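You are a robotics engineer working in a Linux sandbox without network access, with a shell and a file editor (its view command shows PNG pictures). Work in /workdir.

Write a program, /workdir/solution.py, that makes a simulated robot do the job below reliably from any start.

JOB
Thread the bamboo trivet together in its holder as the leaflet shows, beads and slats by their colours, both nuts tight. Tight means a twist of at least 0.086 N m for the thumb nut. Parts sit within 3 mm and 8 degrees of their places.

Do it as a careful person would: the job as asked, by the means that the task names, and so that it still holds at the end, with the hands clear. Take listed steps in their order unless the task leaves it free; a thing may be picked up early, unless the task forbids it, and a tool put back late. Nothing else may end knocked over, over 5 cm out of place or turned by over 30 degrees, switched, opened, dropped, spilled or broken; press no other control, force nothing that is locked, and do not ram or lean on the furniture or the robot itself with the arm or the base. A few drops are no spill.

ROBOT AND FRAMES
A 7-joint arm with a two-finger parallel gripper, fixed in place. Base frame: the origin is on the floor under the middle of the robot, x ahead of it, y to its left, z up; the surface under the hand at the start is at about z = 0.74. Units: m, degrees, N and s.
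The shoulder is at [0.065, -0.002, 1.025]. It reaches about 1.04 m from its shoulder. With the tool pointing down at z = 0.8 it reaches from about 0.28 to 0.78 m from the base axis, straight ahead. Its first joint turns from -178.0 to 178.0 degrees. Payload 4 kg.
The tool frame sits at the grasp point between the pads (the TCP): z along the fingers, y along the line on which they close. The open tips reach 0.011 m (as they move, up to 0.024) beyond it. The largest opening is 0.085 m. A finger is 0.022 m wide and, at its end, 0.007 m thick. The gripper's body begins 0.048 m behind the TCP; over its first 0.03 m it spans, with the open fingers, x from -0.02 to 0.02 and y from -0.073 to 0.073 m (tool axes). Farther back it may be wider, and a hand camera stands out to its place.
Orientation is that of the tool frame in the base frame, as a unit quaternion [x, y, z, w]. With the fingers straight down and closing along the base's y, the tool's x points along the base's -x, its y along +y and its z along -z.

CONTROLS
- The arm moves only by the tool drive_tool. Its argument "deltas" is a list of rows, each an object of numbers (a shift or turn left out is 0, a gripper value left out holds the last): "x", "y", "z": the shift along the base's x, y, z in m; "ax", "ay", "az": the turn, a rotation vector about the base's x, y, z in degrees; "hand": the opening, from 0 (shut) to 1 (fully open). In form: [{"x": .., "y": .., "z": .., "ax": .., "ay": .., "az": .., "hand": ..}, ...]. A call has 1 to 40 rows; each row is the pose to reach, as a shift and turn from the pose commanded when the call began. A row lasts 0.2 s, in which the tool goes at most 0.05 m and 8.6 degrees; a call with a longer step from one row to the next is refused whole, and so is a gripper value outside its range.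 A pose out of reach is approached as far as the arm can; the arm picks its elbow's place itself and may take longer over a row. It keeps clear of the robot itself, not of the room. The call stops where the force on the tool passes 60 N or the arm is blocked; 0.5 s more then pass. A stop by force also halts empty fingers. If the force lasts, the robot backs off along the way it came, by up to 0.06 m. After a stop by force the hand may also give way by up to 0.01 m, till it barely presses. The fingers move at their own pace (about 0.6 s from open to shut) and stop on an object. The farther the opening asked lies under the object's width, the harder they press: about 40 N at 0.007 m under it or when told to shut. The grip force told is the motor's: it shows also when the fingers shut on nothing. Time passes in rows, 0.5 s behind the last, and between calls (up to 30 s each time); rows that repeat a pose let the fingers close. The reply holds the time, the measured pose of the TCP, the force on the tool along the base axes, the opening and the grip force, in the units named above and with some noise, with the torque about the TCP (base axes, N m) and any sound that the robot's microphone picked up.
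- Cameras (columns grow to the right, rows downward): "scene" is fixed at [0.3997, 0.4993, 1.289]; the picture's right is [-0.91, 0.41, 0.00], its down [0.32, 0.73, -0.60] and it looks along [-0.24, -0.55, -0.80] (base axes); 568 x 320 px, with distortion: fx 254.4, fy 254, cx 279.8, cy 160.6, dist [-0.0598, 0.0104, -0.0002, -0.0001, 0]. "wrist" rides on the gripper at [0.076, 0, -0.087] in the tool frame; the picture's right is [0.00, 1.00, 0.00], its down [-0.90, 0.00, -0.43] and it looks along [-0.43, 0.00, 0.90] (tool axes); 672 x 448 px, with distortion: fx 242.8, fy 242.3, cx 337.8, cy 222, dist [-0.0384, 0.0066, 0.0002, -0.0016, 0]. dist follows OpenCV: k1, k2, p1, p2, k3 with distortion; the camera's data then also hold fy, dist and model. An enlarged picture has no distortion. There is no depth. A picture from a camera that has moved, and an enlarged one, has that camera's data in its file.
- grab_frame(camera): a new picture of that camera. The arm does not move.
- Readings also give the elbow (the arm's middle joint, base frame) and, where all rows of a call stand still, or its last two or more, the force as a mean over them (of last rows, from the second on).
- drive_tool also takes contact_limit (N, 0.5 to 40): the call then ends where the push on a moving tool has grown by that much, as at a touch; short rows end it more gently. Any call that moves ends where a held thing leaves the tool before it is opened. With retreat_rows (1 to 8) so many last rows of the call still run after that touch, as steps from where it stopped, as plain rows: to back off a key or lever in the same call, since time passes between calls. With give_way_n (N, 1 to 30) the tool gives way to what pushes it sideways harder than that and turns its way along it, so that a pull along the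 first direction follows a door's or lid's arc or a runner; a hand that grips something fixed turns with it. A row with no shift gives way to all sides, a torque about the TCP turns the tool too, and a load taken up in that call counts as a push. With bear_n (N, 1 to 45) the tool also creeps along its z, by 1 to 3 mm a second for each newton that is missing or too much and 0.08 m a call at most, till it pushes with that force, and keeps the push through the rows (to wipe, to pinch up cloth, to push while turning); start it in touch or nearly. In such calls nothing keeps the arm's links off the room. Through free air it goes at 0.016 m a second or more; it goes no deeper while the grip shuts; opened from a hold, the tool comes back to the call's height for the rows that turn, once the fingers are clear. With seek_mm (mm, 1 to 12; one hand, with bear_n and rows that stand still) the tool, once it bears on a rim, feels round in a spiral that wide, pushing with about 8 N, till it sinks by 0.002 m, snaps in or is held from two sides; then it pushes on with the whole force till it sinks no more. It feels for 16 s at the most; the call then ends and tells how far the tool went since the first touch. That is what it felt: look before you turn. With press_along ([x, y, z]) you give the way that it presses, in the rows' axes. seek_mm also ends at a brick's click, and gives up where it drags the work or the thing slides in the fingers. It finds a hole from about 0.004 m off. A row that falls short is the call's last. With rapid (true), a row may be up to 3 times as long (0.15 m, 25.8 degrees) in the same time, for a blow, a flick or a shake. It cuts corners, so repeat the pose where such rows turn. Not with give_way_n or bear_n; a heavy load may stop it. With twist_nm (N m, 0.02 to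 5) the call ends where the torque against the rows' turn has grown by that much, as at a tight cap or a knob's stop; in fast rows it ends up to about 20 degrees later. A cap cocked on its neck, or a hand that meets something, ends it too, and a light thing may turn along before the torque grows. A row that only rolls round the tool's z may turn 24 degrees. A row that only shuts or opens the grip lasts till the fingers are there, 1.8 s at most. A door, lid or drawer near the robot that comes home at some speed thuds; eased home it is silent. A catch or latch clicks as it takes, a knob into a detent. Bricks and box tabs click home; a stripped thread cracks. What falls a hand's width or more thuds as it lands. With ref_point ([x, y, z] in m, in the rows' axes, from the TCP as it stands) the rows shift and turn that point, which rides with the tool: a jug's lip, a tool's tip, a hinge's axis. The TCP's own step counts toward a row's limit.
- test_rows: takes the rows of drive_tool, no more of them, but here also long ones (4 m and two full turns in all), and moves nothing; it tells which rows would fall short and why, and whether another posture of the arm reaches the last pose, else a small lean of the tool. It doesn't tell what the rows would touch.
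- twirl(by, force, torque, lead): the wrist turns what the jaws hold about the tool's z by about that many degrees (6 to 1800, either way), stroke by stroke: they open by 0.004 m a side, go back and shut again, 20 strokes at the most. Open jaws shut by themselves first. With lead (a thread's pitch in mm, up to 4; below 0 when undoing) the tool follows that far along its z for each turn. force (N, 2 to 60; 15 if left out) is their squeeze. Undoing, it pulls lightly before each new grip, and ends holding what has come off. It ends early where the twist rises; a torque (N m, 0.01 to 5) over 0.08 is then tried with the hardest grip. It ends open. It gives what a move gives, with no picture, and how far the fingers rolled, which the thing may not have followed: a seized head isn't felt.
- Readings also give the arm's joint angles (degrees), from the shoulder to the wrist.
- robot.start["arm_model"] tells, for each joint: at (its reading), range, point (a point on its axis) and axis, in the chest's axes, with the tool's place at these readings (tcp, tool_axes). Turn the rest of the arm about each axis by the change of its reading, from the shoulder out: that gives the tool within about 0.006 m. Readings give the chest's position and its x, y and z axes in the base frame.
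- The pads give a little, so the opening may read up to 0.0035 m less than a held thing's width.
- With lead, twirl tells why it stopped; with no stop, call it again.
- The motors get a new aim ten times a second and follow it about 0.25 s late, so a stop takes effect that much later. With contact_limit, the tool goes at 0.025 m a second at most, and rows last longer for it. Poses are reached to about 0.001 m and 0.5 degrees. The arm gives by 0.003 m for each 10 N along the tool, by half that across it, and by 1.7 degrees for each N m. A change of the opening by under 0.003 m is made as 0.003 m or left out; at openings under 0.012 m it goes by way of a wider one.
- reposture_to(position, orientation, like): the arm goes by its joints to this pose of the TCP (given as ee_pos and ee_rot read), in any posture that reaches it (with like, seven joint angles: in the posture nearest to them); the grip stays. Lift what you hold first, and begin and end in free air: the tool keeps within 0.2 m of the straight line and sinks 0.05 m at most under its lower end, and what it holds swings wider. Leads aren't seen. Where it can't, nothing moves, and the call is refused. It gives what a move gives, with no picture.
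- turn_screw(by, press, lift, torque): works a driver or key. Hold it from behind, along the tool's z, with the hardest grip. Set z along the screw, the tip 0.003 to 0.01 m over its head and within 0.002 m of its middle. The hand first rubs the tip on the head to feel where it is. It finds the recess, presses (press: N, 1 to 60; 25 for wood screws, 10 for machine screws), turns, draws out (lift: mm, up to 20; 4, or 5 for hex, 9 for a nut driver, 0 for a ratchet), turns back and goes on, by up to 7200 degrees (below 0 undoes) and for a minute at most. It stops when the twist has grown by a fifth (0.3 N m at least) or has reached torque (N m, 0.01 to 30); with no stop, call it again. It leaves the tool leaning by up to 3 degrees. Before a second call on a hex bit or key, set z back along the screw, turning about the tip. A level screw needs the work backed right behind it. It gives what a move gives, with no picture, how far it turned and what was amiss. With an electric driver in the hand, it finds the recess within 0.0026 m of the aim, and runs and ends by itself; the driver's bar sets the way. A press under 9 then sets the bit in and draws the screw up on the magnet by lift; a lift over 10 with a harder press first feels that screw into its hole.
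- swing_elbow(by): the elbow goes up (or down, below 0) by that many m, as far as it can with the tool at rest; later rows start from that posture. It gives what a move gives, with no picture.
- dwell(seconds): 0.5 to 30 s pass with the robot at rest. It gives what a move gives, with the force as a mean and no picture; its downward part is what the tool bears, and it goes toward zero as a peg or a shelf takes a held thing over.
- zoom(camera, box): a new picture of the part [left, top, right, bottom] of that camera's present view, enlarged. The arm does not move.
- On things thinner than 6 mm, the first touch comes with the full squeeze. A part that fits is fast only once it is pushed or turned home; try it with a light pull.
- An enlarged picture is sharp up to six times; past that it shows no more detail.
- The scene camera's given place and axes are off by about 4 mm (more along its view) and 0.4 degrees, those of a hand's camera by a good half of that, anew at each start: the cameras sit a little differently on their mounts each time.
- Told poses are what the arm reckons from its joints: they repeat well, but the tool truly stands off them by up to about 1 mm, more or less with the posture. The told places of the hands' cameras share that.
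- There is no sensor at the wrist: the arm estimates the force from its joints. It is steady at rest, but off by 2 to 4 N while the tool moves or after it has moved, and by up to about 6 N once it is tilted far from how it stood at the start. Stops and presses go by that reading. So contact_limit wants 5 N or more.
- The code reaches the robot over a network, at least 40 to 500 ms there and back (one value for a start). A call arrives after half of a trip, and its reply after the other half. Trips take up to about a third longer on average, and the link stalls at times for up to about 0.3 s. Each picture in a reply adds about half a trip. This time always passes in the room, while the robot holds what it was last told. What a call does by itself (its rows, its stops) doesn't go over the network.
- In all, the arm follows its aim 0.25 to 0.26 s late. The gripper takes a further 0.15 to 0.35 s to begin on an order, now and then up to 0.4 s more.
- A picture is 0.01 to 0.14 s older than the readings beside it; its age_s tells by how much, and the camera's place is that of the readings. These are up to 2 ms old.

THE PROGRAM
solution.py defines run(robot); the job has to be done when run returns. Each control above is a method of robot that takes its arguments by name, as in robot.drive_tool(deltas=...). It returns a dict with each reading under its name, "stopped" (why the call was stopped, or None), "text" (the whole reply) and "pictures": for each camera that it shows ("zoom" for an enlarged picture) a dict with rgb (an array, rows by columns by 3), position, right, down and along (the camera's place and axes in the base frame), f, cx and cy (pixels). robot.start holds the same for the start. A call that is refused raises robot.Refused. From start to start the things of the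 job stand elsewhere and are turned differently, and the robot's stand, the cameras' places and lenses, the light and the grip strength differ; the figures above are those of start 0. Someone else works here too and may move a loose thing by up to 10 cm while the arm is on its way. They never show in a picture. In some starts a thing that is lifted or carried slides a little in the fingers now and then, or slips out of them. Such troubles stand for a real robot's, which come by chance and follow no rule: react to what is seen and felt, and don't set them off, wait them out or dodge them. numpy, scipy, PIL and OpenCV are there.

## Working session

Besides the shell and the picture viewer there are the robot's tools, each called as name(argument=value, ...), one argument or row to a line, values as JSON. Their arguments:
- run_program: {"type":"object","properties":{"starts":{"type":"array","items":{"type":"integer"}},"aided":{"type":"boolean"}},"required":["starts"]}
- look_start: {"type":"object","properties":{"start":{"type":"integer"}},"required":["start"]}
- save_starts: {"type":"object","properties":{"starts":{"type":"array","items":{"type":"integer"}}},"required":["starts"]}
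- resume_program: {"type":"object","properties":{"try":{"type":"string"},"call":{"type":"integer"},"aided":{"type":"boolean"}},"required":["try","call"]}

Start 0 reads:
clock: 0.0
ee_pos: [0.2643, 0.3762, 1.0894]
ee_rot: [-0.003, 1.0, 0.001, -0.001]
wrist_force: [0.0, 0.0, 0.0]
torque: [0.0, 0.0, 0.0]
grip_width: 0.0851
grip_force: 0.1
joint angles: [63.5, 15.8, 3.1, 79.8, -0.9, 84.4, 119.8]
elbow: [0.116, 0.0999, 1.4302]
chest position: [0.0002, -0.0, 1.0248]
chest axes: [[1.0, 0.0, 0.0], [0.0, 1.0, 0.0], [0.0, 0.0, 1.0]]
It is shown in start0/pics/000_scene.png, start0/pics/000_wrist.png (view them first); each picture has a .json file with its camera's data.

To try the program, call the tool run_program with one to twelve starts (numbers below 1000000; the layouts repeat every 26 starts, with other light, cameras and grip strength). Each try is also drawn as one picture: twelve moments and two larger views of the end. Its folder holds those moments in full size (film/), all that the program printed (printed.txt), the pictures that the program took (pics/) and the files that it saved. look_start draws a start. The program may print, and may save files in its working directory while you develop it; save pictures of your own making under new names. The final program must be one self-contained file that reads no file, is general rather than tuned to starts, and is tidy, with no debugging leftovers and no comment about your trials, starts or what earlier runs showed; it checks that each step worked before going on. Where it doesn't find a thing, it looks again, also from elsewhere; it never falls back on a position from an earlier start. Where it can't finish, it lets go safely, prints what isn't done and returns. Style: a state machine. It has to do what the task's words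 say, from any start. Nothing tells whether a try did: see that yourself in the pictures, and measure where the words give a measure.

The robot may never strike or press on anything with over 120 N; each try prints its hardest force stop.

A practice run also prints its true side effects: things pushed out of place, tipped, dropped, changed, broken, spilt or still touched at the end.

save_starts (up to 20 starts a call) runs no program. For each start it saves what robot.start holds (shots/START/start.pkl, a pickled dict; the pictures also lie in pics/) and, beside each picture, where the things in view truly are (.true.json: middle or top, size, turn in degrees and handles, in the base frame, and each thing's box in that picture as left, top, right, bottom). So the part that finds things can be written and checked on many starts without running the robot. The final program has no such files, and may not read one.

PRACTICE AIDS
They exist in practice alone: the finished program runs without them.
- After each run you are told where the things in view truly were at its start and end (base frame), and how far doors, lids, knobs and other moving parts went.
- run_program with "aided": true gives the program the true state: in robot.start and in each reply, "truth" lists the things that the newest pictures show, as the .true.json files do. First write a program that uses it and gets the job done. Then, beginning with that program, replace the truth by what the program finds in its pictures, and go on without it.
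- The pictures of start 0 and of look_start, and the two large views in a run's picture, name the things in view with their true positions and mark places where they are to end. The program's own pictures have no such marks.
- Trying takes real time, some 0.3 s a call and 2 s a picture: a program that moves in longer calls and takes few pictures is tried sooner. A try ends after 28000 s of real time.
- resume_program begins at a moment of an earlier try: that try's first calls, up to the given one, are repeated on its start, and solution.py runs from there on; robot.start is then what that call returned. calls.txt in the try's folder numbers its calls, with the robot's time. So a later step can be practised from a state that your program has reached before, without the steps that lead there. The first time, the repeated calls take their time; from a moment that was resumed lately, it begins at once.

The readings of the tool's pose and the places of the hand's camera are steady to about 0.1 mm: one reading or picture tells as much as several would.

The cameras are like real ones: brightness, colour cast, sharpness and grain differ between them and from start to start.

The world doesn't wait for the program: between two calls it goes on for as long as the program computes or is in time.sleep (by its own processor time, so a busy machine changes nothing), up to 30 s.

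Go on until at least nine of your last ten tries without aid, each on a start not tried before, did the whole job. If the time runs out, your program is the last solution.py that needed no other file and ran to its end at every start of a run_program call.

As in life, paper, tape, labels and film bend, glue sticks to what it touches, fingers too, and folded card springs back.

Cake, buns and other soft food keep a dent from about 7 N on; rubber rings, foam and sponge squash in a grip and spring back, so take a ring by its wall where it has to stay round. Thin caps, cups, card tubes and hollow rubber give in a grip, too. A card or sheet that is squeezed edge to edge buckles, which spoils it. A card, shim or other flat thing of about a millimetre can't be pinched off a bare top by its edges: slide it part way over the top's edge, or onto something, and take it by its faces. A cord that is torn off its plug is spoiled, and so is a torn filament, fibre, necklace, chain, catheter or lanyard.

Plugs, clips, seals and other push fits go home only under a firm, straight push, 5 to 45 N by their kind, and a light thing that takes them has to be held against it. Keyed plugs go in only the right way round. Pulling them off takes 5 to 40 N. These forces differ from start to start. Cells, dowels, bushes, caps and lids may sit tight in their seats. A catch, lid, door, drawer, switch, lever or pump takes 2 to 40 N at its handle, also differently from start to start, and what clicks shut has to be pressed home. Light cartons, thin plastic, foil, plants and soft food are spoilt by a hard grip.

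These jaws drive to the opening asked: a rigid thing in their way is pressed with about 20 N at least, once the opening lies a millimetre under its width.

```bash
cd /workdir; ls -laR . | head -50; cat start0/pics/*.json; nproc; free -g; python3 -c "import cv2, scipy, numpy; print(cv2.__version__, scipy.__version__, numpy.__version__)"; pip list 2>/dev/null
```

```text
.:
total 16
drwxr-xr-x  4 agent agent 4096 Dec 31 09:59 .
drwxr-xr-x 22 root  root  4096 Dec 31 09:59 ..
drwxr-xr-x  2 agent agent 4096 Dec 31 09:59 pics
drwxr-xr-x  3 agent agent 4096 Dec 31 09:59 start0

./pics:
total 8
drwxr-xr-x 2 agent agent 4096 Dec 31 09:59 .
drwxr-xr-x 4 agent agent 4096 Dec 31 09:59 ..

./start0:
total 12
drwxr-xr-x 3 agent agent 4096 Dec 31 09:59 .
drwxr-xr-x 4 agent agent 4096 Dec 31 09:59 ..
drwxr-xr-x 2 agent agent 4096 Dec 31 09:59 pics

./start0/pics:
total 688
drwxr-xr-x 2 agent agent   4096 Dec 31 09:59 .
drwxr-xr-x 3 agent agent   4096 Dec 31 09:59 ..
-rw-r--r-- 1 agent agent    276 Jan  1  1970 000_scene.json
-rw-r--r-- 1 agent agent 308592 Jan  1  1970 000_scene.png
-rw-r--r-- 1 agent agent    274 Jan  1  1970 000_wrist.json
-rw-r--r-- 1 agent agent 373383 Jan  1  1970 000_wrist.png
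{"position": [0.3997, 0.4993, 1.289], "right": [-0.9139, 0.406, 0.0], "down": [0.3247, 0.7309, -0.6002], "along": [-0.2437, -0.5485, -0.7998], "f": 254.4, "cx": 279.8, "cy": 160.6, "fy": 254.0, "dist": [-0.0598, 0.0104, -0.0002, -0.0001, 0], "model": "radial", "age_s": 0.038}{"position": [0.1892, 0.3754, 1.1778], "right": [-0.0067, 1.0, 0.0003], "down": [0.9036, 0.0059, 0.4283], "along": [0.4283, 0.0031, -0.9036], "f": 242.8, "cx": 337.8, "cy": 222.0, "fy": 242.3, "dist": [-0.0384, 0.0066, 0.0002, -0.0016, 0], "model": "radial", "age_s": 0.038}2
               total        used        free      shared  buff/cache   available
Mem:               3           0           3           0           0           3
Swap:              0           0           0
4.12.0 1.16.1 2.3.5
```

View /workdir/start0/pics/000_scene.png

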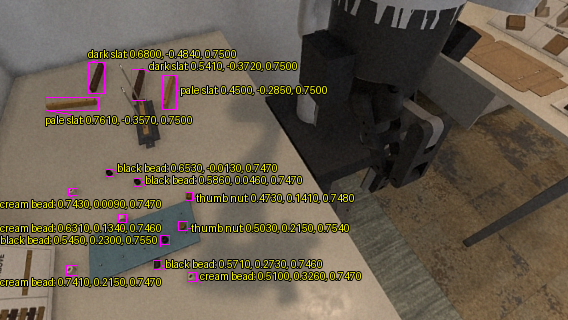

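View /workdir/start0/pics/000_wrist.png

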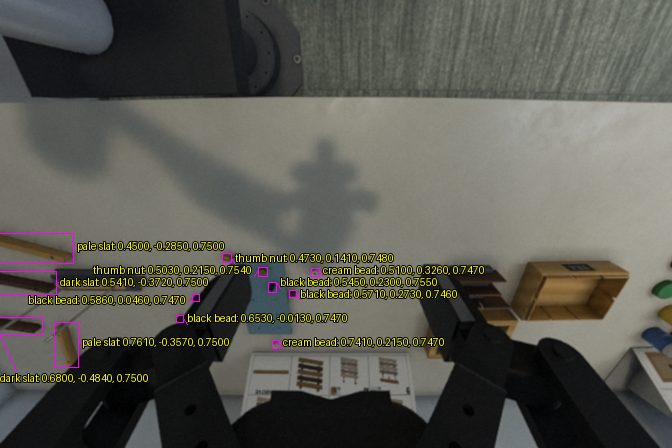

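save_starts(
  starts=[0,1,2,3,4,5,6,7,8,9,10,11,12],
)

```text
shots/0: start.pkl, pics/000_scene.true.json, pics/000_wrist.true.json
shots/1: start.pkl, pics/000_scene.true.json, pics/000_wrist.true.json
shots/2: start.pkl, pics/000_scene.true.json, pics/000_wrist.true.json
shots/3: start.pkl, pics/000_scene.true.json, pics/000_wrist.true.json
shots/4: start.pkl, pics/000_scene.true.json, pics/000_wrist.true.json
shots/5: start.pkl, pics/000_scene.true.json, pics/000_wrist.true.json
shots/6: start.pkl, pics/000_scene.true.json, pics/000_wrist.true.json
shots/7: start.pkl, pics/000_scene.true.json, pics/000_wrist.true.json
shots/8: start.pkl, pics/000_scene.true.json, pics/000_wrist.true.json
shots/9: start.pkl, pics/000_scene.true.json, pics/000_wrist.true.json
shots/10: start.pkl, pics/000_scene.true.json, pics/000_wrist.true.json
shots/11: start.pkl, pics/000_scene.true.json, pics/000_wrist.true.json
shots/12: start.pkl, pics/000_scene.true.json, pics/000_wrist.true.json
```

look_start(
  start=1,
)

```text
clock: 0.0
ee_pos: [0.4264, -0.0947, 1.087]
ee_rot: [0.0, 1.0, 0.0, 0.0]
wrist_force: [0.0, 0.0, 0.0]
torque: [0.0, 0.0, 0.0]
grip_width: 0.0851
grip_force: 0.1
joint angles: [15.7, 9.8, 37.0, 89.8, -5.9, 82.4, -158.3]
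elbow: [0.134, 0.014, 1.4391]
chest position: [-0.0001, 0.0001, 1.0246]
chest axes: [[1.0, 0.0, 0.0], [0.0, 1.0, 0.0], [0.0, 0.0, 1.0]]
pictures: runs/002_start1/pics/000_scene.png, runs/002_start1/pics/000_wrist.png
```

```bash
cd /workdir; ls -R shots/0; cat shots/0/pics/000_scene.true.json; echo; cat shots/0/pics/000_wrist.true.json; python3 -c "
import pickle
d=pickle.load(open('shots/0/start.pkl','rb'))
for k,v in d.items():
    if k=='pictures':
        for c,p in v.items():
            print(c,{a:(b if a!='rgb' else b.shape) for a,b in p.items()})
    else: print(k,v)
"
```

```text
shots/0:
pics
start.pkl

shots/0/pics:
000_scene.json
000_scene.png
000_scene.true.json
000_wrist.json
000_wrist.png
000_wrist.true.json
{"time_s": 0.0, "things": [{"name": "cream bead", "centre": [0.741, 0.215, 0.747], "size": [0.014, 0.014, 0.014], "yaw": 143.0, "tilt": 0, "foot_top_z": [0.74, 0.754], "box": [66, 265, 77, 275]}, {"name": "cream bead", "centre": [0.743, 0.009, 0.747], "size": [0.014, 0.014, 0.014], "yaw": -37.0, "tilt": 0, "foot_top_z": [0.74, 0.754], "box": [68, 188, 77, 195]}, {"name": "dark slat", "centre": [0.541, -0.372, 0.75], "size": [0.158, 0.014, 0.02], "yaw": -104.0, "tilt": 0, "foot_top_z": [0.74, 0.76], "box": [131, 69, 145, 100]}, {"name": "black bead", "centre": [0.571, 0.273, 0.746], "size": [0.014, 0.014, 0.014], "yaw": -6.0, "tilt": 90, "foot_top_z": [0.737, 0.756], "box": [153, 260, 161, 269]}, {"name": "black bead", "centre": [0.586, 0.046, 0.747], "size": [0.014, 0.014, 0.014], "yaw": -147.0, "tilt": 0, "foot_top_z": [0.74, 0.754], "box": [133, 178, 141, 186]}, {"name": "pale slat", "centre": [0.45, -0.285, 0.75], "size": [0.158, 0.014, 0.02], "yaw": -109.0, "tilt": 0, "foot_top_z": [0.74, 0.76], "box": [162, 75, 176, 109]}, {"name": "cream bead",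 "centre": [0.51, 0.326, 0.747], "size": [0.014, 0.014, 0.014], "yaw": 146.0, "tilt": 0, "foot_top_z": [0.74, 0.754], "box": [187, 272, 196, 281]}, {"name": "cream bead", "centre": [0.631, 0.134, 0.746], "size": [0.014, 0.014, 0.014], "yaw": 3.0, "tilt": 90, "foot_top_z": [0.737, 0.756], "box": [118, 214, 126, 222]}, {"name": "dark slat", "centre": [0.68, -0.484, 0.75], "size": [0.158, 0.014, 0.02], "yaw": -101.0, "tilt": 0, "foot_top_z": [0.74, 0.76], "box": [88, 62, 104, 93]}, {"name": "black bead", "centre": [0.545, 0.23, 0.755], "size": [0.014, 0.014, 0.014], "yaw": 0.0, "tilt": 0, "foot_top_z": [0.748, 0.762], "box": [160, 235, 169, 244]}, {"name": "black bead", "centre": [0.653, -0.013, 0.747], "size": [0.014, 0.014, 0.014], "yaw": 75.0, "tilt": 0, "foot_top_z": [0.74, 0.754], "box": [105, 169, 113, 176]}, {"name": "pale slat", "centre": [0.761, -0.357, 0.75], "size": [0.158, 0.014, 0.02], "yaw": 165.0, "tilt": 0, "foot_top_z": [0.74, 0.76], "box": [45, 97, 98, 110]}, {"name": "thumb nut", "centre": [0.503, 0.215, 0.754], "size": [0.015, 0.015, 0.013], "yaw": -119.0, "tilt": 0, "foot_top_z": [0.748, 0.761], "box": [178, 221, 187, 230]}, {"name": "thumb nut", "centre": [0.473, 0.141, 0.748], "size": [0.015, 0.015, 0.013], "yaw": 162.0, "tilt": 90, "foot_top_z": [0.738, 0.758], "box": [185, 192, 192, 200]}]}
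{"time_s": 0.0, "things": [{"name": "cream bead", "centre": [0.741, 0.215, 0.747], "size": [0.014, 0.014, 0.014], "yaw": 143.0, "tilt": 0, "foot_top_z": [0.74, 0.754], "box": [272, 340, 279, 348]}, {"name": "cream bead", "centre": [0.743, 0.009, 0.747], "size": [0.014, 0.014, 0.014], "yaw": -37.0, "tilt": 0, "foot_top_z": [0.74, 0.754]}, {"name": "dark slat", "centre": [0.541, -0.372, 0.75], "size": [0.158, 0.014, 0.02], "yaw": -104.0, "tilt": 0, "foot_top_z": [0.74, 0.76], "box": [-10, 271, 56, 294]}, {"name": "black bead", "centre": [0.571, 0.273, 0.746], "size": [0.014, 0.014, 0.014], "yaw": -6.0, "tilt": 90, "foot_top_z": [0.737, 0.756], "box": [289, 290, 296, 297]}, {"name": "black bead", "centre": [0.586, 0.046, 0.747], "size": [0.014, 0.014, 0.014], "yaw": -147.0, "tilt": 0, "foot_top_z": [0.74, 0.754], "box": [192, 294, 199, 301]}, {"name": "pale slat", "centre": [0.45, -0.285, 0.75], "size": [0.158, 0.014, 0.02], "yaw": -109.0, "tilt": 0, "foot_top_z": [0.74, 0.76], "box": [-10, 233, 73, 263]}, {"name": "cream bead", "centre": [0.51, 0.326, 0.747], "size": [0.014, 0.014, 0.014], "yaw": 146.0, "tilt": 0, "foot_top_z": [0.74, 0.754], "box": [311, 268, 319, 276]}, {"name": "cream bead", "centre": [0.631, 0.134, 0.746], "size": [0.014, 0.014, 0.014], "yaw": 3.0, "tilt": 90, "foot_top_z": [0.737, 0.756]}, {"name": "dark slat", "centre": [0.68, -0.484, 0.75], "size": [0.158, 0.014, 0.02], "yaw": -101.0, "tilt": 0, "foot_top_z": [0.74, 0.76], "box": [-10, 317, 42, 334]}, {"name": "black bead", "centre": [0.545, 0.23, 0.755], "size": [0.014, 0.014, 0.014], "yaw": 0.0, "tilt": 0, "foot_top_z": [0.748, 0.762], "box": [268, 282, 276, 292]}, {"name": "black bead", "centre": [0.653, -0.013, 0.747], "size": [0.014, 0.014, 0.014], "yaw": 75.0, "tilt": 0, "foot_top_z": [0.74, 0.754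], "box": [176, 315, 183, 322]}, {"name": "pale slat", "centre": [0.761, -0.357, 0.75], "size": [0.158, 0.014, 0.02], "yaw": 165.0, "tilt": 0, "foot_top_z": [0.74, 0.76], "box": [54, 322, 78, 367]}, {"name": "thumb nut", "centre": [0.503, 0.215, 0.754], "size": [0.015, 0.015, 0.013], "yaw": -119.0, "tilt": 0, "foot_top_z": [0.748, 0.761], "box": [258, 267, 267, 276]}, {"name": "thumb nut", "centre": [0.473, 0.141, 0.748], "size": [0.015, 0.015, 0.013], "yaw": 162.0, "tilt": 90, "foot_top_z": [0.738, 0.758], "box": [222, 253, 231, 262]}]}stopped None
text clock: 0.0
ee_pos: [0.2643, 0.3762, 1.0894]
ee_rot: [-0.003, 1.0, 0.001, -0.001]
wrist_force: [0.0, 0.0, 0.0]
torque: [0.0, 0.0, 0.0]
grip_width: 0.0851
grip_force: 0.1
joint angles: [63.5, 15.8, 3.1, 79.8, -0.9, 84.4, 119.8]
elbow: [0.116, 0.0999, 1.4302]
chest position: [0.0002, -0.0, 1.0248]
chest axes: [[1.0, 0.0, 0.0], [0.0, 1.0, 0.0], [0.0, 0.0, 1.0]]
clock 0.0
ee_pos [0.2643, 0.3762, 1.0894]
ee_rot [-0.003, 1.0, 0.001, -0.001]
wrist_force [0.0, 0.0, 0.0]
torque [0.0, 0.0, 0.0]
grip_width 0.0851
grip_force 0.1
joint angles [63.5, 15.8, 3.1, 79.8, -0.9, 84.4, 119.8]
elbow [0.116, 0.0999, 1.4302]
chest position [0.0002, -0.0, 1.0248]
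chest axes [[1.0, 0.0, 0.0], [0.0, 1.0, 0.0], [0.0, 0.0, 1.0]]
scene {'position': array([0.3997, 0.4993, 1.289 ]), 'right': array([-0.9139,  0.406 ,  0.    ]), 'down': array([ 0.3247,  0.7309, -0.6002]), 'along': array([-0.2437, -0.5485, -0.7998]), 'f': 254.4, 'cx': 279.8, 'cy': 160.6, 'fy': 254.0, 'dist': array([-0.0598,  0.0104, -0.0002, -0.0001,  0.    ]), 'model': 'radial', 'age_s': 0.038, 'rgb': (320, 568, 3)}
wrist {'position': array([0.1892, 0.3754, 1.1778]), 'right': array([-6.7e-03,  1.0e+00,  3.0e-04]), 'down': array([0.9036, 0.0059, 0.4283]), 'along': array([ 0.4283,  0.0031, -0.9036]), 'f': 242.8, 'cx': 337.8, 'cy': 222.0, 'fy': 242.3, 'dist': array([-0.0384,  0.0066,  0.0002, -0.0016,  0.    ]), 'model': 'radial', 'age_s': 0.038, 'rgb': (448, 672, 3)}
arm_model {'at': [63.5, 15.81, 3.06, 79.77, -0.91, 84.42, 119.82], 'range': [[-175.0, 175.0], [-126.0, 126.0], [-175.0, 175.0], [2.0, 145.0], [-175.0, 175.0], [-117.0, 117.0], [-175.0, 175.0]], 'point': [[0.06, 0.0, -0.1284], [0.0648, -0.0024, 0.0], [0.0961, 0.046, 0.2024], [0.1161, 0.1005, 0.4048], [0.2128, 0.2841, 0.3845], [0.2646, 0.3759, 0.3742], [0.2643, 0.3762, 0.2067]], 'axis': [[0.0, 0.0, 1.0], [-0.8949, 0.4462, 0.0], [-0.1216, -0.2438, -0.9622], [-0.8707, 0.4915, -0.0146], [-0.4905, -0.866, 0.0969], [-0.8701, 0.4929, 0.0013], [0.001, -0.001, 1.0]], 'slides': [False, False, False, False, False, False, False], 'tcp': [0.2642, 0.3763, 0.0647], 'tool_axes': [[-1.0, -0.005, 0.001], [-0.005, 1.0, 0.001], [-0.001, 0.001, -1.0]]}
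```

View /workdir/runs/002_start1/pics/000_scene.png

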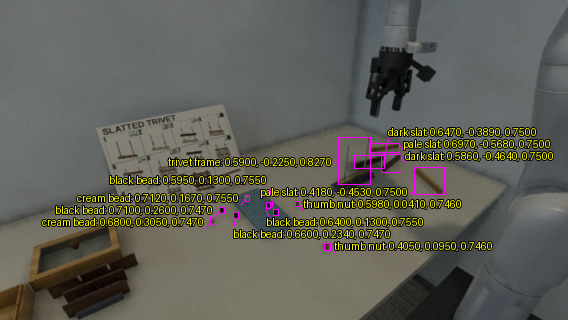

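View /workdir/runs/002_start1/pics/000_wrist.png

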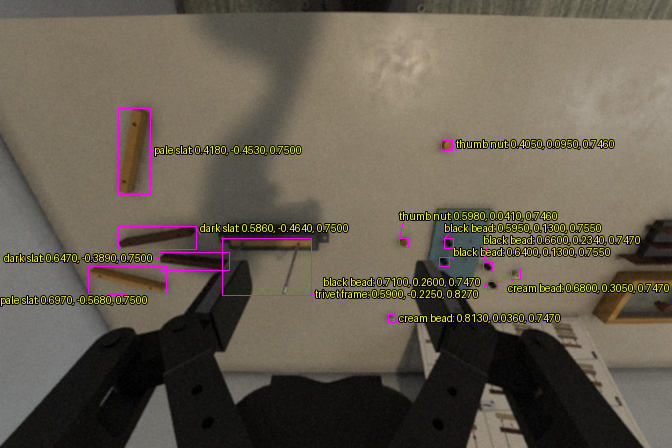

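save_starts(
  starts=[13,14,15,16,17,18,19,20,21,22,23,24,25],
)

```text
shots/13: start.pkl, pics/000_scene.true.json, pics/000_wrist.true.json
shots/14: start.pkl, pics/000_scene.true.json, pics/000_wrist.true.json
shots/15: start.pkl, pics/000_scene.true.json, pics/000_wrist.true.json
shots/16: start.pkl, pics/000_scene.true.json, pics/000_wrist.true.json
shots/17: start.pkl, pics/000_scene.true.json, pics/000_wrist.true.json
shots/18: start.pkl, pics/000_scene.true.json, pics/000_wrist.true.json
shots/19: start.pkl, pics/000_scene.true.json, pics/000_wrist.true.json
shots/20: start.pkl, pics/000_scene.true.json, pics/000_wrist.true.json
shots/21: start.pkl, pics/000_scene.true.json, pics/000_wrist.true.json
shots/22: start.pkl, pics/000_scene.true.json, pics/000_wrist.true.json
shots/23: start.pkl, pics/000_scene.true.json, pics/000_wrist.true.json
shots/24: start.pkl, pics/000_scene.true.json, pics/000_wrist.true.json
shots/25: start.pkl, pics/000_scene.true.json, pics/000_wrist.true.json
```

```bash
cd /workdir; mkdir -p dev; cat > dev/survey.py <<'E'
import pickle, json, numpy as np, cv2
from PIL import Image
S=[];W=[]
for s in range(26):
    d=pickle.load(open(f'shots/{s}/start.pkl','rb'))
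    th={}
    for c in ('scene','wrist'):
        for t in json.load(open(f'shots/{s}/pics/000_{c}.true.json'))['things']:
            th[(t['name'],tuple(t['centre']))]=t
    p=d['pictures']['scene'];w=d['pictures']['wrist']
    print('==',s,'ee',d['ee_pos'],d['ee_rot'],'chest',d['chest position'],'scene',p['position'],p['along'],p['f'],p['rgb'].shape,'wrist',w['f'],w['rgb'].shape, w['position']-d['ee_pos'], w['along'], d['joint angles'])
    if s<4:
      for k in sorted(th):
        t=th[k];print('   ',t['name'],t['centre'],t['size'],t['yaw'],t['tilt'],t['foot_top_z'],{a:b for a,b in t.items() if a not in('name','centre','size','yaw','tilt','foot_top_z','box')})
    a=cv2.resize(p['rgb'],(568,320)).copy();cv2.putText(a,str(s),(5,25),0,0.9,(255,255,0),2);S.append(a)
    a=cv2.resize(w['rgb'],(672,448)).copy();cv2.putText(a,str(s),(5,25),0,0.9,(255,255,0),2);W.append(a)
S.append(S[0]*0);W.append(W[0]*0)
for i in range(3):
    Image.fromarray(np.vstack([np.hstack(S[i*9+r*3:i*9+r*3+3]) for r in range(3)])).save(f'dev/scenes{i}.png')
    Image.fromarray(np.vstack([np.hstack(W[i*9+r*3:i*9+r*3+3]) for r in range(3)])).save(f'dev/wrists{i}.png')
E
python3 dev/survey.py
```

```text
== 0 ee [0.2643, 0.3762, 1.0894] [-0.003, 1.0, 0.001, -0.001] chest [0.0002, -0.0, 1.0248] scene [0.3997 0.4993 1.289 ] [-0.2437 -0.5485 -0.7998] 254.4 (320, 568, 3) wrist 242.8 (448, 672, 3) [-0.0751 -0.0008  0.0884] [ 0.4283  0.0031 -0.9036] [63.5, 15.8, 3.1, 79.8, -0.9, 84.4, 119.8]
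    black bead [0.545, 0.23, 0.755] [0.014, 0.014, 0.014] 0.0 0 [0.748, 0.762] {}
    black bead [0.571, 0.273, 0.746] [0.014, 0.014, 0.014] -6.0 90 [0.737, 0.756] {}
    black bead [0.586, 0.046, 0.747] [0.014, 0.014, 0.014] -147.0 0 [0.74, 0.754] {}
    black bead [0.653, -0.013, 0.747] [0.014, 0.014, 0.014] 75.0 0 [0.74, 0.754] {}
    cream bead [0.51, 0.326, 0.747] [0.014, 0.014, 0.014] 146.0 0 [0.74, 0.754] {}
    cream bead [0.631, 0.134, 0.746] [0.014, 0.014, 0.014] 3.0 90 [0.737, 0.756] {}
    cream bead [0.741, 0.215, 0.747] [0.014, 0.014, 0.014] 143.0 0 [0.74, 0.754] {}
    cream bead [0.743, 0.009, 0.747] [0.014, 0.014, 0.014] -37.0 0 [0.74, 0.754] {}
    dark slat [0.541, -0.372, 0.75] [0.158, 0.014, 0.02] -104.0 0 [0.74, 0.76] {}
    dark slat [0.68, -0.484, 0.75] [0.158, 0.014, 0.02] -101.0 0 [0.74, 0.76] {}
    pale slat [0.45, -0.285, 0.75] [0.158, 0.014, 0.02] -109.0 0 [0.74, 0.76] {}
    pale slat [0.761, -0.357, 0.75] [0.158, 0.014, 0.02] 165.0 0 [0.74, 0.76] {}
    thumb nut [0.473, 0.141, 0.748] [0.015, 0.015, 0.013] 162.0 90 [0.738, 0.758] {}
    thumb nut [0.503, 0.215, 0.754] [0.015, 0.015, 0.013] -119.0 0 [0.748, 0.761] {}
== 1 ee [0.4264, -0.0947, 1.087] [0.0, 1.0, 0.0, 0.0] chest [-0.0001, 0.0001, 1.0246] scene [0.0509 0.4994 1.2894] [ 0.7197 -0.509  -0.4722] 265.2 (320, 568, 3) wrist 242.8 (448, 672, 3) [-0.0756  0.0009  0.0886] [ 4.301e-01  2.000e-04 -9.028e-01] [15.7, 9.8, 37.0, 89.8, -5.9, 82.4, -158.3]
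    black bead [0.595, 0.13, 0.755] [0.014, 0.014, 0.014] 0.0 0 [0.748, 0.762] {}
    black bead [0.64, 0.13, 0.755] [0.014, 0.014, 0.014] 0.0 0 [0.748, 0.762] {}
    black bead [0.66, 0.234, 0.747] [0.014, 0.014, 0.014] -78.0 0 [0.74, 0.754] {}
    black bead [0.71, 0.26, 0.747] [0.014, 0.014, 0.014] 62.0 0 [0.74, 0.754] {}
    cream bead [0.68, 0.305, 0.747] [0.014, 0.014, 0.014] -29.0 0 [0.74, 0.754] {}
    cream bead [0.712, 0.167, 0.755] [0.014, 0.014, 0.014] 64.0 0 [0.748, 0.762] {}
    cream bead [0.813, 0.036, 0.747] [0.014, 0.014, 0.014] -71.0 0 [0.74, 0.754] {}
    dark slat [0.586, -0.464, 0.75] [0.158, 0.014, 0.02] -80.0 0 [0.74, 0.76] {}
    dark slat [0.647, -0.389, 0.75] [0.158, 0.014, 0.02] -98.0 0 [0.74, 0.76] {}
    pale slat [0.418, -0.453, 0.75] [0.158, 0.014, 0.02] 151.0 0 [0.74, 0.76] {}
    pale slat [0.697, -0.568, 0.75] [0.158, 0.014, 0.02] -107.0 0 [0.74, 0.76] {}
    thumb nut [0.405, 0.095, 0.746] [0.015, 0.015, 0.013] -123.0 0 [0.74, 0.753] {}
    thumb nut [0.598, 0.041, 0.746] [0.015, 0.015, 0.013] 137.0 0 [0.74, 0.753] {}
    trivet frame [0.59, -0.225, 0.827] [0.158, 0.014, 0.163] -90.0 0 [0.746, 0.909] {}
== 2 ee [0.544, 0.0093, 0.9977] [0.0, 1.0, 0.0, 0.001] chest [0.0002, 0.0, 1.0248] scene [0.3993 0.6494 1.2892] [-0.5143 -0.5398 -0.6664] 191.2 (320, 568, 3) wrist 242.8 (448, 672, 3) [-0.075  -0.0006  0.0883] [ 4.317e-01  7.000e-04 -9.021e-01] [-28.9, 35.2, -52.3, 80.6, 27.9, 77.5, 155.8]
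    bead board [0.59, 0.055, 0.747] [0.11, 0.23, 0.014] -90.0 0 [0.74, 0.754] {}
    black bead [0.523, 0.09, 0.755] [0.014, 0.014, 0.014] 33.0 0 [0.748, 0.762] {}
    black bead [0.542, 0.006, 0.755] [0.014, 0.014, 0.014] 54.0 0 [0.748, 0.762] {}
    black bead [0.586, 0.017, 0.755] [0.014, 0.014, 0.014] 16.0 0 [0.748, 0.762] {}
    black bead [0.628, 0.147, 0.747] [0.014, 0.014, 0.014] -93.0 0 [0.74, 0.754] {}
    cream bead [0.635, 0.08, 0.755] [0.014, 0.014, 0.014] 0.0 0 [0.748, 0.762] {}
    cream bead [0.679, -0.184, 0.747] [0.014, 0.014, 0.014] -22.0 0 [0.74, 0.754] {}
    cream bead [0.684, 0.051, 0.755] [0.014, 0.014, 0.014] 118.0 0 [0.748, 0.762] {}
    cream bead [0.756, -0.104, 0.747] [0.014, 0.014, 0.014] -32.0 0 [0.74, 0.754] {}
    dark slat [0.521, -0.504, 0.75] [0.158, 0.014, 0.02] 104.0 0 [0.74, 0.76] {}
    dark slat [0.618, -0.574, 0.75] [0.158, 0.014, 0.02] -88.0 0 [0.74, 0.76] {}
    leaflet [0.846, 0.163, 0.873] [0.42, 0.193, 0.265] -82.0 0 [0.74, 1.005] {}
    pale slat [0.434, -0.487, 0.75] [0.158, 0.014, 0.02] -97.0 0 [0.74, 0.76] {}
    pale slat [0.745, -0.39, 0.75] [0.158, 0.014, 0.02] 97.0 0 [0.74, 0.76] {}
    thumb nut [0.385, -0.004, 0.746] [0.015, 0.015, 0.013] 41.0 0 [0.74, 0.753] {}
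    thumb nut [0.56, -0.094, 0.746] [0.015, 0.015, 0.013] -98.0 0 [0.74, 0.753] {}
== 3 ee [0.3511, -0.2967, 1.0848] [0.0, 1.0, 0.0, 0.0] chest [-0.0, 0.0001, 1.0248] scene [0.3998 0.6489 1.2894] [-0.1741 -0.8754 -0.4509] 277.8 (320, 568, 3) wrist 242.8 (448, 672, 3) [-0.0745  0.0001  0.088 ] [ 4.295e-01 -2.000e-04 -9.031e-01] [-45.6, 14.3, 0.2, 82.8, 0.0, 83.0, -134.3]
    black bead [0.547, -0.037, 0.755] [0.014, 0.014, 0.014] -179.0 0 [0.748, 0.762] {}
    black bead [0.574, 0.105, 0.747] [0.014, 0.014, 0.014] -143.0 0 [0.74, 0.754] {}
    black bead [0.577, -0.035, 0.755] [0.014, 0.014, 0.014] 173.0 0 [0.748, 0.762] {}
    black bead [0.696, 0.116, 0.747] [0.014, 0.014, 0.014] -21.0 0 [0.74, 0.754] {}
    cream bead [0.641, 0.024, 0.755] [0.014, 0.014, 0.014] -65.0 0 [0.748, 0.762] {}
    cream bead [0.641, 0.187, 0.747] [0.014, 0.014, 0.014] 139.0 0 [0.74, 0.754] {}
    cream bead [0.698, -0.038, 0.755] [0.014, 0.014, 0.014] -62.0 0 [0.748, 0.762] {}
    cream bead [0.72, 0.035, 0.746] [0.014, 0.014, 0.014] 83.0 90 [0.737, 0.756] {}
    dark slat [0.597, -0.53, 0.75] [0.158, 0.014, 0.02] -126.0 0 [0.74, 0.76] {}
    dark slat [0.643, -0.297, 0.75] [0.158, 0.014, 0.02] 78.0 0 [0.74, 0.76] {}
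    pale slat [0.379, -0.438, 0.75] [0.158, 0.014, 0.02] 143.0 0 [0.74, 0.76] {}
    pale slat [0.752, -0.431, 0.75] [0.158, 0.014, 0.02] -104.0 0 [0.74, 0.76] {}
    thumb nut [0.341, -0.027, 0.746] [0.015, 0.015, 0.013] 154.0 0 [0.74, 0.753] {}
    thumb nut [0.357, 0.056, 0.746] [0.015, 0.015, 0.013] 45.0 0 [0.74, 0.753] {}
    trivet frame [0.54, -0.275, 0.827] [0.158, 0.014, 0.163] -90.0 0 [0.746, 0.909] {}
== 4 ee [0.3834, 0.3226, 1.0147] [0.0, 1.0, 0.001, 0.0] chest [0.0, -0.0, 1.025] scene [ 0.2201 -0.4993  1.449 ] [ 0.1023  0.5922 -0.7993] 232.5 (320, 568, 3) wrist 242.8 (448, 672, 3) [-0.0747 -0.0004  0.0885] [ 4.309e-01  1.000e-04 -9.023e-01] [39.6, 22.1, -7.5, 85.0, 2.9, 73.1, 132.6]
== 5 ee [0.4243, -0.0812, 1.0616] [0.0, 1.0, 0.0, 0.0] chest [0.0, -0.0, 1.0249] scene [0.22   0.649  1.2893] [ 0.0636 -0.8188 -0.5705] 272.5 (320, 568, 3) wrist 242.8 (448, 672, 3) [-0.0766  0.0007  0.0886] [ 0.4291 -0.0017 -0.9032] [-139.2, -39.1, -79.4, 92.1, -38.4, 95.0, -121.2]
== 6 ee [0.4795, 0.2553, 1.0486] [0.0, 1.0, 0.001, 0.0] chest [0.0001, -0.0001, 1.0248] scene [0.0508 0.6496 1.4492] [ 0.6833 -0.3383 -0.647 ] 273.3 (320, 568, 3) wrist 242.8 (448, 672, 3) [-0.0746 -0.0004  0.0878] [ 4.290e-01  4.000e-04 -9.033e-01] [16.7, 27.5, -24.2, 72.6, 11.0, 82.2, 139.9]
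== 7 ee [0.466, 0.2586, 1.0568] [0.0, 1.0, 0.0, 0.0] chest [0.0001, -0.0, 1.0249] scene [ 0.2207 -0.4995  1.4491] [ 0.5444  0.3998 -0.7374] 275.8 (320, 568, 3) wrist 242.8 (448, 672, 3) [-0.0766 -0.0006  0.0884] [ 4.317e-01  4.000e-04 -9.020e-01] [20.6, 25.2, -19.1, 73.6, 8.1, 82.5, 141.0]
== 8 ee [0.4824, 0.2506, 1.0589] [0.0, 1.0, 0.0, 0.0] chest [-0.0, 0.0, 1.0249] scene [ 0.2209 -0.4997  1.2891] [ 0.6578  0.2619 -0.7062] 197.4 (320, 568, 3) wrist 242.8 (448, 672, 3) [-0.0755  0.0008  0.0884] [ 4.307e-01  5.000e-04 -9.025e-01] [16.6, 27.2, -23.6, 70.9, 10.5, 84.0, 141.0]
== 9 ee [0.4413, 0.1289, 1.0399] [0.0, 1.0, 0.0, 0.0] chest [-0.0001, -0.0, 1.025] scene [ 0.0507 -0.4997  1.4491] [ 0.5759  0.3045 -0.7587] 276.4 (320, 568, 3) wrist 242.8 (448, 672, 3) [-0.0765  0.0005  0.088 ] [ 4.301e-01 -3.000e-04 -9.027e-01] [-23.9, 24.5, -62.1, 90.5, 22.0, 78.4, 139.4]
== 10 ee [0.4818, 0.2515, 1.0275] [-0.001, 1.0, 0.001, 0.0] chest [-0.0001, -0.0002, 1.0248] scene [ 0.0509 -0.4995  1.2893] [ 0.7099  0.4146 -0.5694] 268.0 (320, 568, 3) wrist 242.8 (448, 672, 3) [-0.0747 -0.0005  0.0884] [ 0.4306  0.0014 -0.9025] [15.3, 28.2, -25.6, 75.6, 12.0, 78.7, 139.6]
== 11 ee [0.5166, 0.1685, 0.9968] [0.0, 1.0, 0.0, 0.0] chest [-0.0, -0.0, 1.0247] scene [ 0.4001 -0.4994  1.4489] [ 0.1227  0.4984 -0.8582] 228.0 (320, 568, 3) wrist 242.8 (448, 672, 3) [-0.0756  0.001   0.0883] [ 0.43   -0.0011 -0.9029] [-3.4, 31.8, -39.5, 80.2, 20.3, 75.2, 143.0]
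== 12 ee [0.3333, 0.3166, 1.0009] [0.0, 1.0, 0.0, 0.0] chest [-0.0002, 0.0, 1.0248] scene [ 0.4001 -0.4993  1.4489] [ 0.113   0.5155 -0.8494] 231.9 (320, 568, 3) wrist 242.8 (448, 672, 3) [-0.0759  0.0009  0.0878] [ 4.32e-01  3.00e-04 -9.02e-01] [47.7, 17.5, -1.7, 94.2, 0.6, 68.3, 130.4]
== 13 ee [0.4722, -0.1179, 1.0354] [0.0, 1.0, 0.0, 0.0] chest [-0.0001, 0.0, 1.0249] scene [0.0509 0.4997 1.2893] [ 0.7772 -0.264  -0.5712] 270.7 (320, 568, 3) wrist 242.8 (448, 672, 3) [-0.0765 -0.0002  0.0881] [ 4.307e-01 -2.000e-04 -9.025e-01] [19.5, 21.6, 51.2, 89.1, -17.1, 77.6, -146.5]
== 14 ee [0.5406, 0.0552, 1.0024] [0.0, 1.0, 0.0, 0.0] chest [0.0, -0.0, 1.0247] scene [0.2207 0.4993 1.2892] [ 0.5409 -0.5748 -0.6141] 273.6 (320, 568, 3) wrist 242.8 (448, 672, 3) [-0.0756 -0.0007  0.0881] [ 0.432  -0.001  -0.9019] [-24.0, 35.6, -54.0, 79.9, 28.8, 78.8, 149.7]
== 15 ee [0.4706, -0.2713, 1.0132] [0.0, 1.0, 0.0, -0.001] chest [-0.0001, 0.0001, 1.0249] scene [0.2201 0.4986 1.4487] [ 0.0261 -0.7398 -0.6723] 250.1 (320, 568, 3) wrist 242.8 (448, 672, 3) [-7.63e-02  1.00e-04  8.84e-02] [ 4.291e-01 -9.000e-04 -9.032e-01] [-16.0, 27.8, 28.4, 78.7, -13.1, 76.8, -135.4]
== 16 ee [0.4152, 0.1192, 0.9976] [0.0, 1.0, 0.0, 0.001] chest [-0.0001, 0.0, 1.0247] scene [0.0506 0.4996 1.449 ] [ 0.4714 -0.3132 -0.8244] 275.1 (320, 568, 3) wrist 242.8 (448, 672, 3) [-0.0762  0.0003  0.0879] [ 4.341e-01  3.000e-04 -9.009e-01] [-19.8, 18.4, -49.8, 101.1, 15.1, 67.5, 145.6]
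== 17 ee [0.4768, 0.0128, 1.0245] [0.0, 1.0, 0.0, 0.0] chest [-0.0001, 0.0, 1.0247] scene [ 0.0508 -0.4995  1.2893] [ 0.6871  0.4239 -0.5901] 244.3 (320, 568, 3) wrist 242.8 (448, 672, 3) [-0.0769  0.0006  0.0886] [ 0.4295 -0.0017 -0.9031] [-40.3, 29.3, -65.5, 89.9, 27.1, 78.4, 152.0]
== 18 ee [0.4203, 0.1856, 1.0264] [-0.002, 1.0, 0.0, 0.0] chest [-0.0001, 0.0, 1.0249] scene [ 0.4003 -0.4994  1.289 ] [ 0.2874  0.524  -0.8017] 194.1 (320, 568, 3) wrist 242.8 (448, 672, 3) [-0.0752  0.0006  0.0884] [ 0.4299  0.0036 -0.9028] [-1.3, 18.6, -38.3, 92.3, 11.9, 73.3, 141.2]
== 19 ee [0.4561, 0.0544, 1.0522] [-0.001, 1.0, -0.001, 0.0] chest [0.0001, 0.0, 1.0249] scene [ 0.2204 -0.4993  1.2891] [ 0.3496  0.5646 -0.7477] 214.2 (320, 568, 3) wrist 242.8 (448, 672, 3) [-7.66e-02 -1.00e-04  8.84e-02] [ 0.4318 -0.0016 -0.9019] [-35.8, 24.0, -63.9, 89.1, 21.9, 80.5, 150.3]
== 20 ee [0.2667, 0.3748, 1.031] [0.0, 1.0, 0.0, 0.0] chest [-0.0001, 0.0, 1.0249] scene [0.4001 0.4993 1.2891] [ 0.0329 -0.5956 -0.8026] 263.5 (320, 568, 3) wrist 242.8 (448, 672, 3) [-0.0757 -0.0013  0.0883] [ 0.4305  0.0019 -0.9026] [58.7, 17.4, -3.1, 88.4, 1.0, 74.1, 118.1]
== 21 ee [0.4406, -0.2731, 1.0012] [0.0, 1.0, 0.0, 0.0] chest [-0.0001, 0.0001, 1.0248] scene [0.2208 0.6494 1.2893] [ 0.6838 -0.4748 -0.5541] 282.1 (320, 568, 3) wrist 242.8 (448, 672, 3) [-0.0762  0.001   0.0886] [ 4.287e-01  6.000e-04 -9.034e-01] [-22.5, 24.2, 20.0, 85.0, -8.5, 72.3, -136.5]
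== 22 ee [0.5161, -0.1696, 0.9988] [0.0, 1.0, 0.0, 0.0] chest [0.0001, 0.0001, 1.0247] scene [0.0504 0.6491 1.2893] [ 0.3032 -0.7616 -0.5728] 273.9 (320, 568, 3) wrist 242.8 (448, 672, 3) [-0.0749 -0.0003  0.0884] [ 0.4307  0.0012 -0.9026] [4.3, 29.4, 40.5, 82.1, -19.3, 75.5, -142.7]
== 23 ee [0.4785, 0.2576, 1.0368] [0.001, 1.0, 0.0, 0.0] chest [-0.0001, 0.0, 1.0248] scene [0.0502 0.6489 1.2896] [ 0.1407 -0.9279 -0.3452] 235.8 (320, 568, 3) wrist 242.8 (448, 672, 3) [-7.43e-02  1.00e-04  8.75e-02] [ 4.303e-01  5.000e-04 -9.027e-01] [18.6, 27.4, -21.2, 74.3, 9.7, 80.1, 140.5]
== 24 ee [0.46, 0.0037, 1.0683] [0.0, 1.0, 0.0, 0.001] chest [-0.0001, 0.0001, 1.0248] scene [ 0.2208 -0.4998  1.2891] [ 0.6969  0.1662 -0.6976] 195.3 (320, 568, 3) wrist 242.8 (448, 672, 3) [-0.0751 -0.0006  0.0881] [ 4.290e-01  4.000e-04 -9.033e-01] [-48.2, 41.4, -94.1, 86.6, 41.5, 95.2, 137.3]
== 25 ee [0.4892, -0.235, 1.0459] [0.0, 1.0, 0.001, 0.0] chest [0.0, -0.0001, 1.0249] scene [0.2206 0.4993 1.4492] [ 0.5021 -0.5689 -0.6513] 275.2 (320, 568, 3) wrist 242.8 (448, 672, 3) [-0.0764 -0.0012  0.0884] [ 4.312e-01 -4.000e-04 -9.023e-01] [-5.9, 27.7, 38.5, 75.0, -17.0, 83.0, -136.8]
```

View /workdir/dev/scenes0.png

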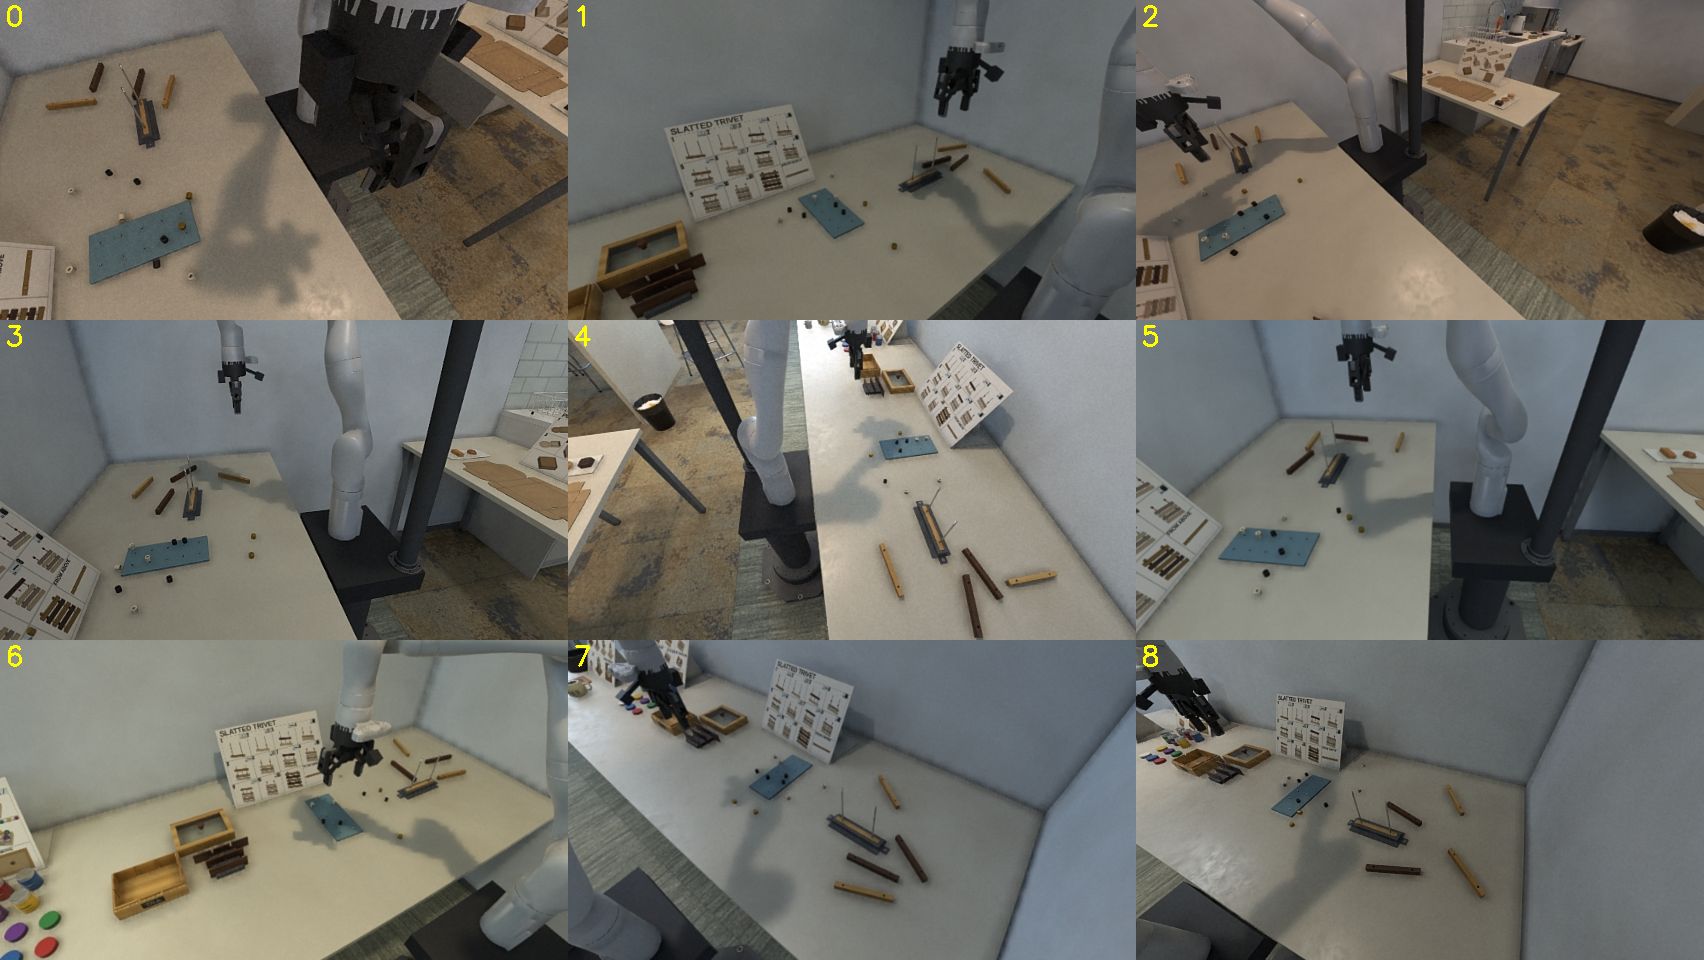

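```bash
cd /workdir; cat > dev/survey2.py <<'E'
import pickle, json, numpy as np, cv2
from PIL import Image
T=[]
ALL={}
for s in range(26):
    th={}
    for c in ('scene','wrist'):
        for t in json.load(open(f'shots/{s}/pics/000_{c}.true.json'))['things']:
            th[(t['name'],tuple(t['centre']))]=t
    ALL[s]=list(th.values())
    im=np.full((240,400,3),200,np.uint8)
    P=lambda x,y:(int((0.55-y)*300),int((1.0-x)*300))
    cv2.circle(im,P(0,0),int(.78*300),(255,0,0),1)
    out=[]
    for t in th.values():
        col={'black bead':(0,0,0),'cream bead':(255,255,255),'dark slat':(80,40,20),'pale slat':(220,170,80),'thumb nut':(200,160,0),'trivet frame':(0,120,0),'bead board':(80,140,200),'leaflet':(255,0,255)}.get(t['name'],(255,0,0))
        x,y,_=t['centre'];a=np.radians(t['yaw']);u=np.array([np.cos(a),np.sin(a)]);v=np.array([-u[1],u[0]])
        pts=np.array([P(*(np.array([x,y])+u*i*t['size'][0]/2+v*j*t['size'][1]/2)) for i,j in((1,1),(1,-1),(-1,-1),(-1,1))])
        if t['name'] in('bead board','leaflet'): cv2.polylines(im,[pts],True,col,1)
        else: cv2.fillPoly(im,[pts],col)
        if t['tilt']>20: cv2.circle(im,P(x,y),7,(255,0,0),1)
        if t['name'] in('trivet frame','leaflet','bead board') or t['name'] not in ('black bead','cream bead','dark slat','pale slat','thumb nut'): out.append((t['name'][:6],t['centre'][:2],t['yaw']))
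    from collections import Counter
    print(s,len(th),[(t['name'],t['tilt'],t['centre'][2]) for t in th.values() if t['tilt']>3],out)
    cv2.putText(im,str(s),(5,25),0,0.9,(0,0,255),2);im[-1]=0;im[:,-1]=0
    T.append(im)
T+= [T[0]*0]*2
Image.fromarray(np.vstack([np.hstack(T[r*4:r*4+4]) for r in range(7)])).save('dev/layouts.png')
print({(t['name'],tuple(t['size'])) for s in ALL for t in ALL[s]})
E
python3 dev/survey2.py
cat > solution.py <<'E'
import numpy as np
from scipy.spatial.transform import Rotation as Rot
def run(robot):
    r=robot.start
    print(r.get('truth'))
    R=Rot.from_euler('y',-35,degrees=True)*Rot.from_quat([0,1,0,0])
    r=robot.reposture_to(position=[0.58,0.22,1.02],orientation=list(R.as_quat()))
    print(r['text'])
    r=robot.grab_frame(camera='wrist')
    print(r['text']); print(r.get('truth'))
    for t in r['truth']:
        if t['name']=='leaflet':
            b=t['box']
    r=robot.zoom(camera='wrist',box=b)
    print(r['text'], {k:(v if k!='rgb' else v.shape) for k,v in r['pictures']['zoom'].items()})
    mx=(b[0]+b[2])//2;my=(b[1]+b[3])//2
    for bb in ([b[0],b[1],mx+10,my+10],[mx-10,b[1],b[2],my+10],[b[0],my-10,mx+10,b[3]],[mx-10,my-10,b[2],b[3]]):
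        r=robot.zoom(camera='wrist',box=bb)
        print(r['text'], {k:(v if k!='rgb' else v.shape) for k,v in r['pictures']['zoom'].items()})
E
```

```text
0 14 [('black bead', 90, 0.746), ('cream bead', 90, 0.746), ('thumb nut', 90, 0.748)] []
1 14 [] [('trivet', [0.59, -0.225], -90.0)]
2 16 [] [('bead b', [0.59, 0.055], -90.0), ('leafle', [0.846, 0.163], -82.0)]
3 15 [('cream bead', 90, 0.746)] [('trivet', [0.54, -0.275], -90.0)]
4 16 [] [('bead b', [0.59, 0.155], -90.0), ('short ', [0.509, 0.615], -90.0)]
5 15 [] [('trivet', [0.59, -0.175], -90.0)]
6 16 [] [('bead b', [0.621, 0.144], -92.0), ('short ', [0.559, 0.565], -90.0), ('short ', [0.595, 0.565], -90.0)]
7 14 [] [('bead b', [0.69, 0.155], -90.0)]
8 14 [('thumb nut', 90, 0.747)] [('bead b', [0.59, 0.155], -90.0)]
9 16 [] [('bead b', [0.59, 0.205], -90.0), ('trivet', [0.54, -0.175], -90.0)]
10 16 [] [('bead b', [0.59, 0.205], -90.0), ('leafle', [0.859, 0.333], -90.0)]
11 16 [('black bead', 90, 0.746)] [('bead b', [0.644, 0.119], -91.0), ('leafle', [0.924, 0.255], -90.0)]
12 16 [('thumb nut', 90, 0.747), ('thumb nut', 90, 0.747)] [('bead b', [0.504, 0.206], -113.0), ('short ', [0.509, 0.615], -90.0), ('short ', [0.545, 0.615], -90.0)]
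13 16 [] [('trivet', [0.54, -0.125], -90.0), ('bead b', [0.604, 0.171], -117.0)]
14 16 [('cream bead', 90, 0.746)] [('trivet', [0.59, -0.125], -90.0), ('bead b', [0.64, 0.255], -90.0)]
15 15 [] [('trivet', [0.54, -0.225], -90.0)]
16 15 [] [('bead b', [0.64, 0.255], -90.0), ('trivet', [0.59, -0.125], -90.0)]
17 16 [('cream bead', 90, 0.746)] [('bead b', [0.64, 0.155], -90.0), ('trivet', [0.59, -0.225], -90.0)]
18 15 [] [('bead b', [0.531, 0.176], -109.0)]
19 16 [] [('bead b', [0.59, 0.105], -90.0), ('trivet', [0.54, -0.275], -90.0)]
20 14 [('thumb nut', 90, 0.748)] []
21 15 [] [('trivet', [0.54, -0.275], -90.0)]
22 14 [] [('trivet', [0.54, -0.225], -90.0), ('bead b', [0.59, 0.155], -90.0)]
23 15 [] [('bead b', [0.64, 0.205], -90.0)]
24 15 [] [('bead b', [0.571, 0.085], -63.0), ('trivet', [0.59, -0.225], -90.0)]
25 14 [] [('trivet', [0.59, -0.125], -90.0)]
{('cream bead', (0.014, 0.014, 0.014)), ('thumb nut', (0.015, 0.015, 0.013)), ('leaflet', (0.42, 0.193, 0.265)), ('bead board', (0.11, 0.23, 0.014)), ('trivet frame', (0.158, 0.014, 0.163)), ('black bead', (0.014, 0.014, 0.014)), ('dark slat', (0.158, 0.014, 0.02)), ('pale slat', (0.158, 0.014, 0.02)), ('short divider', (0.121, 0.004, 0.04))}
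```

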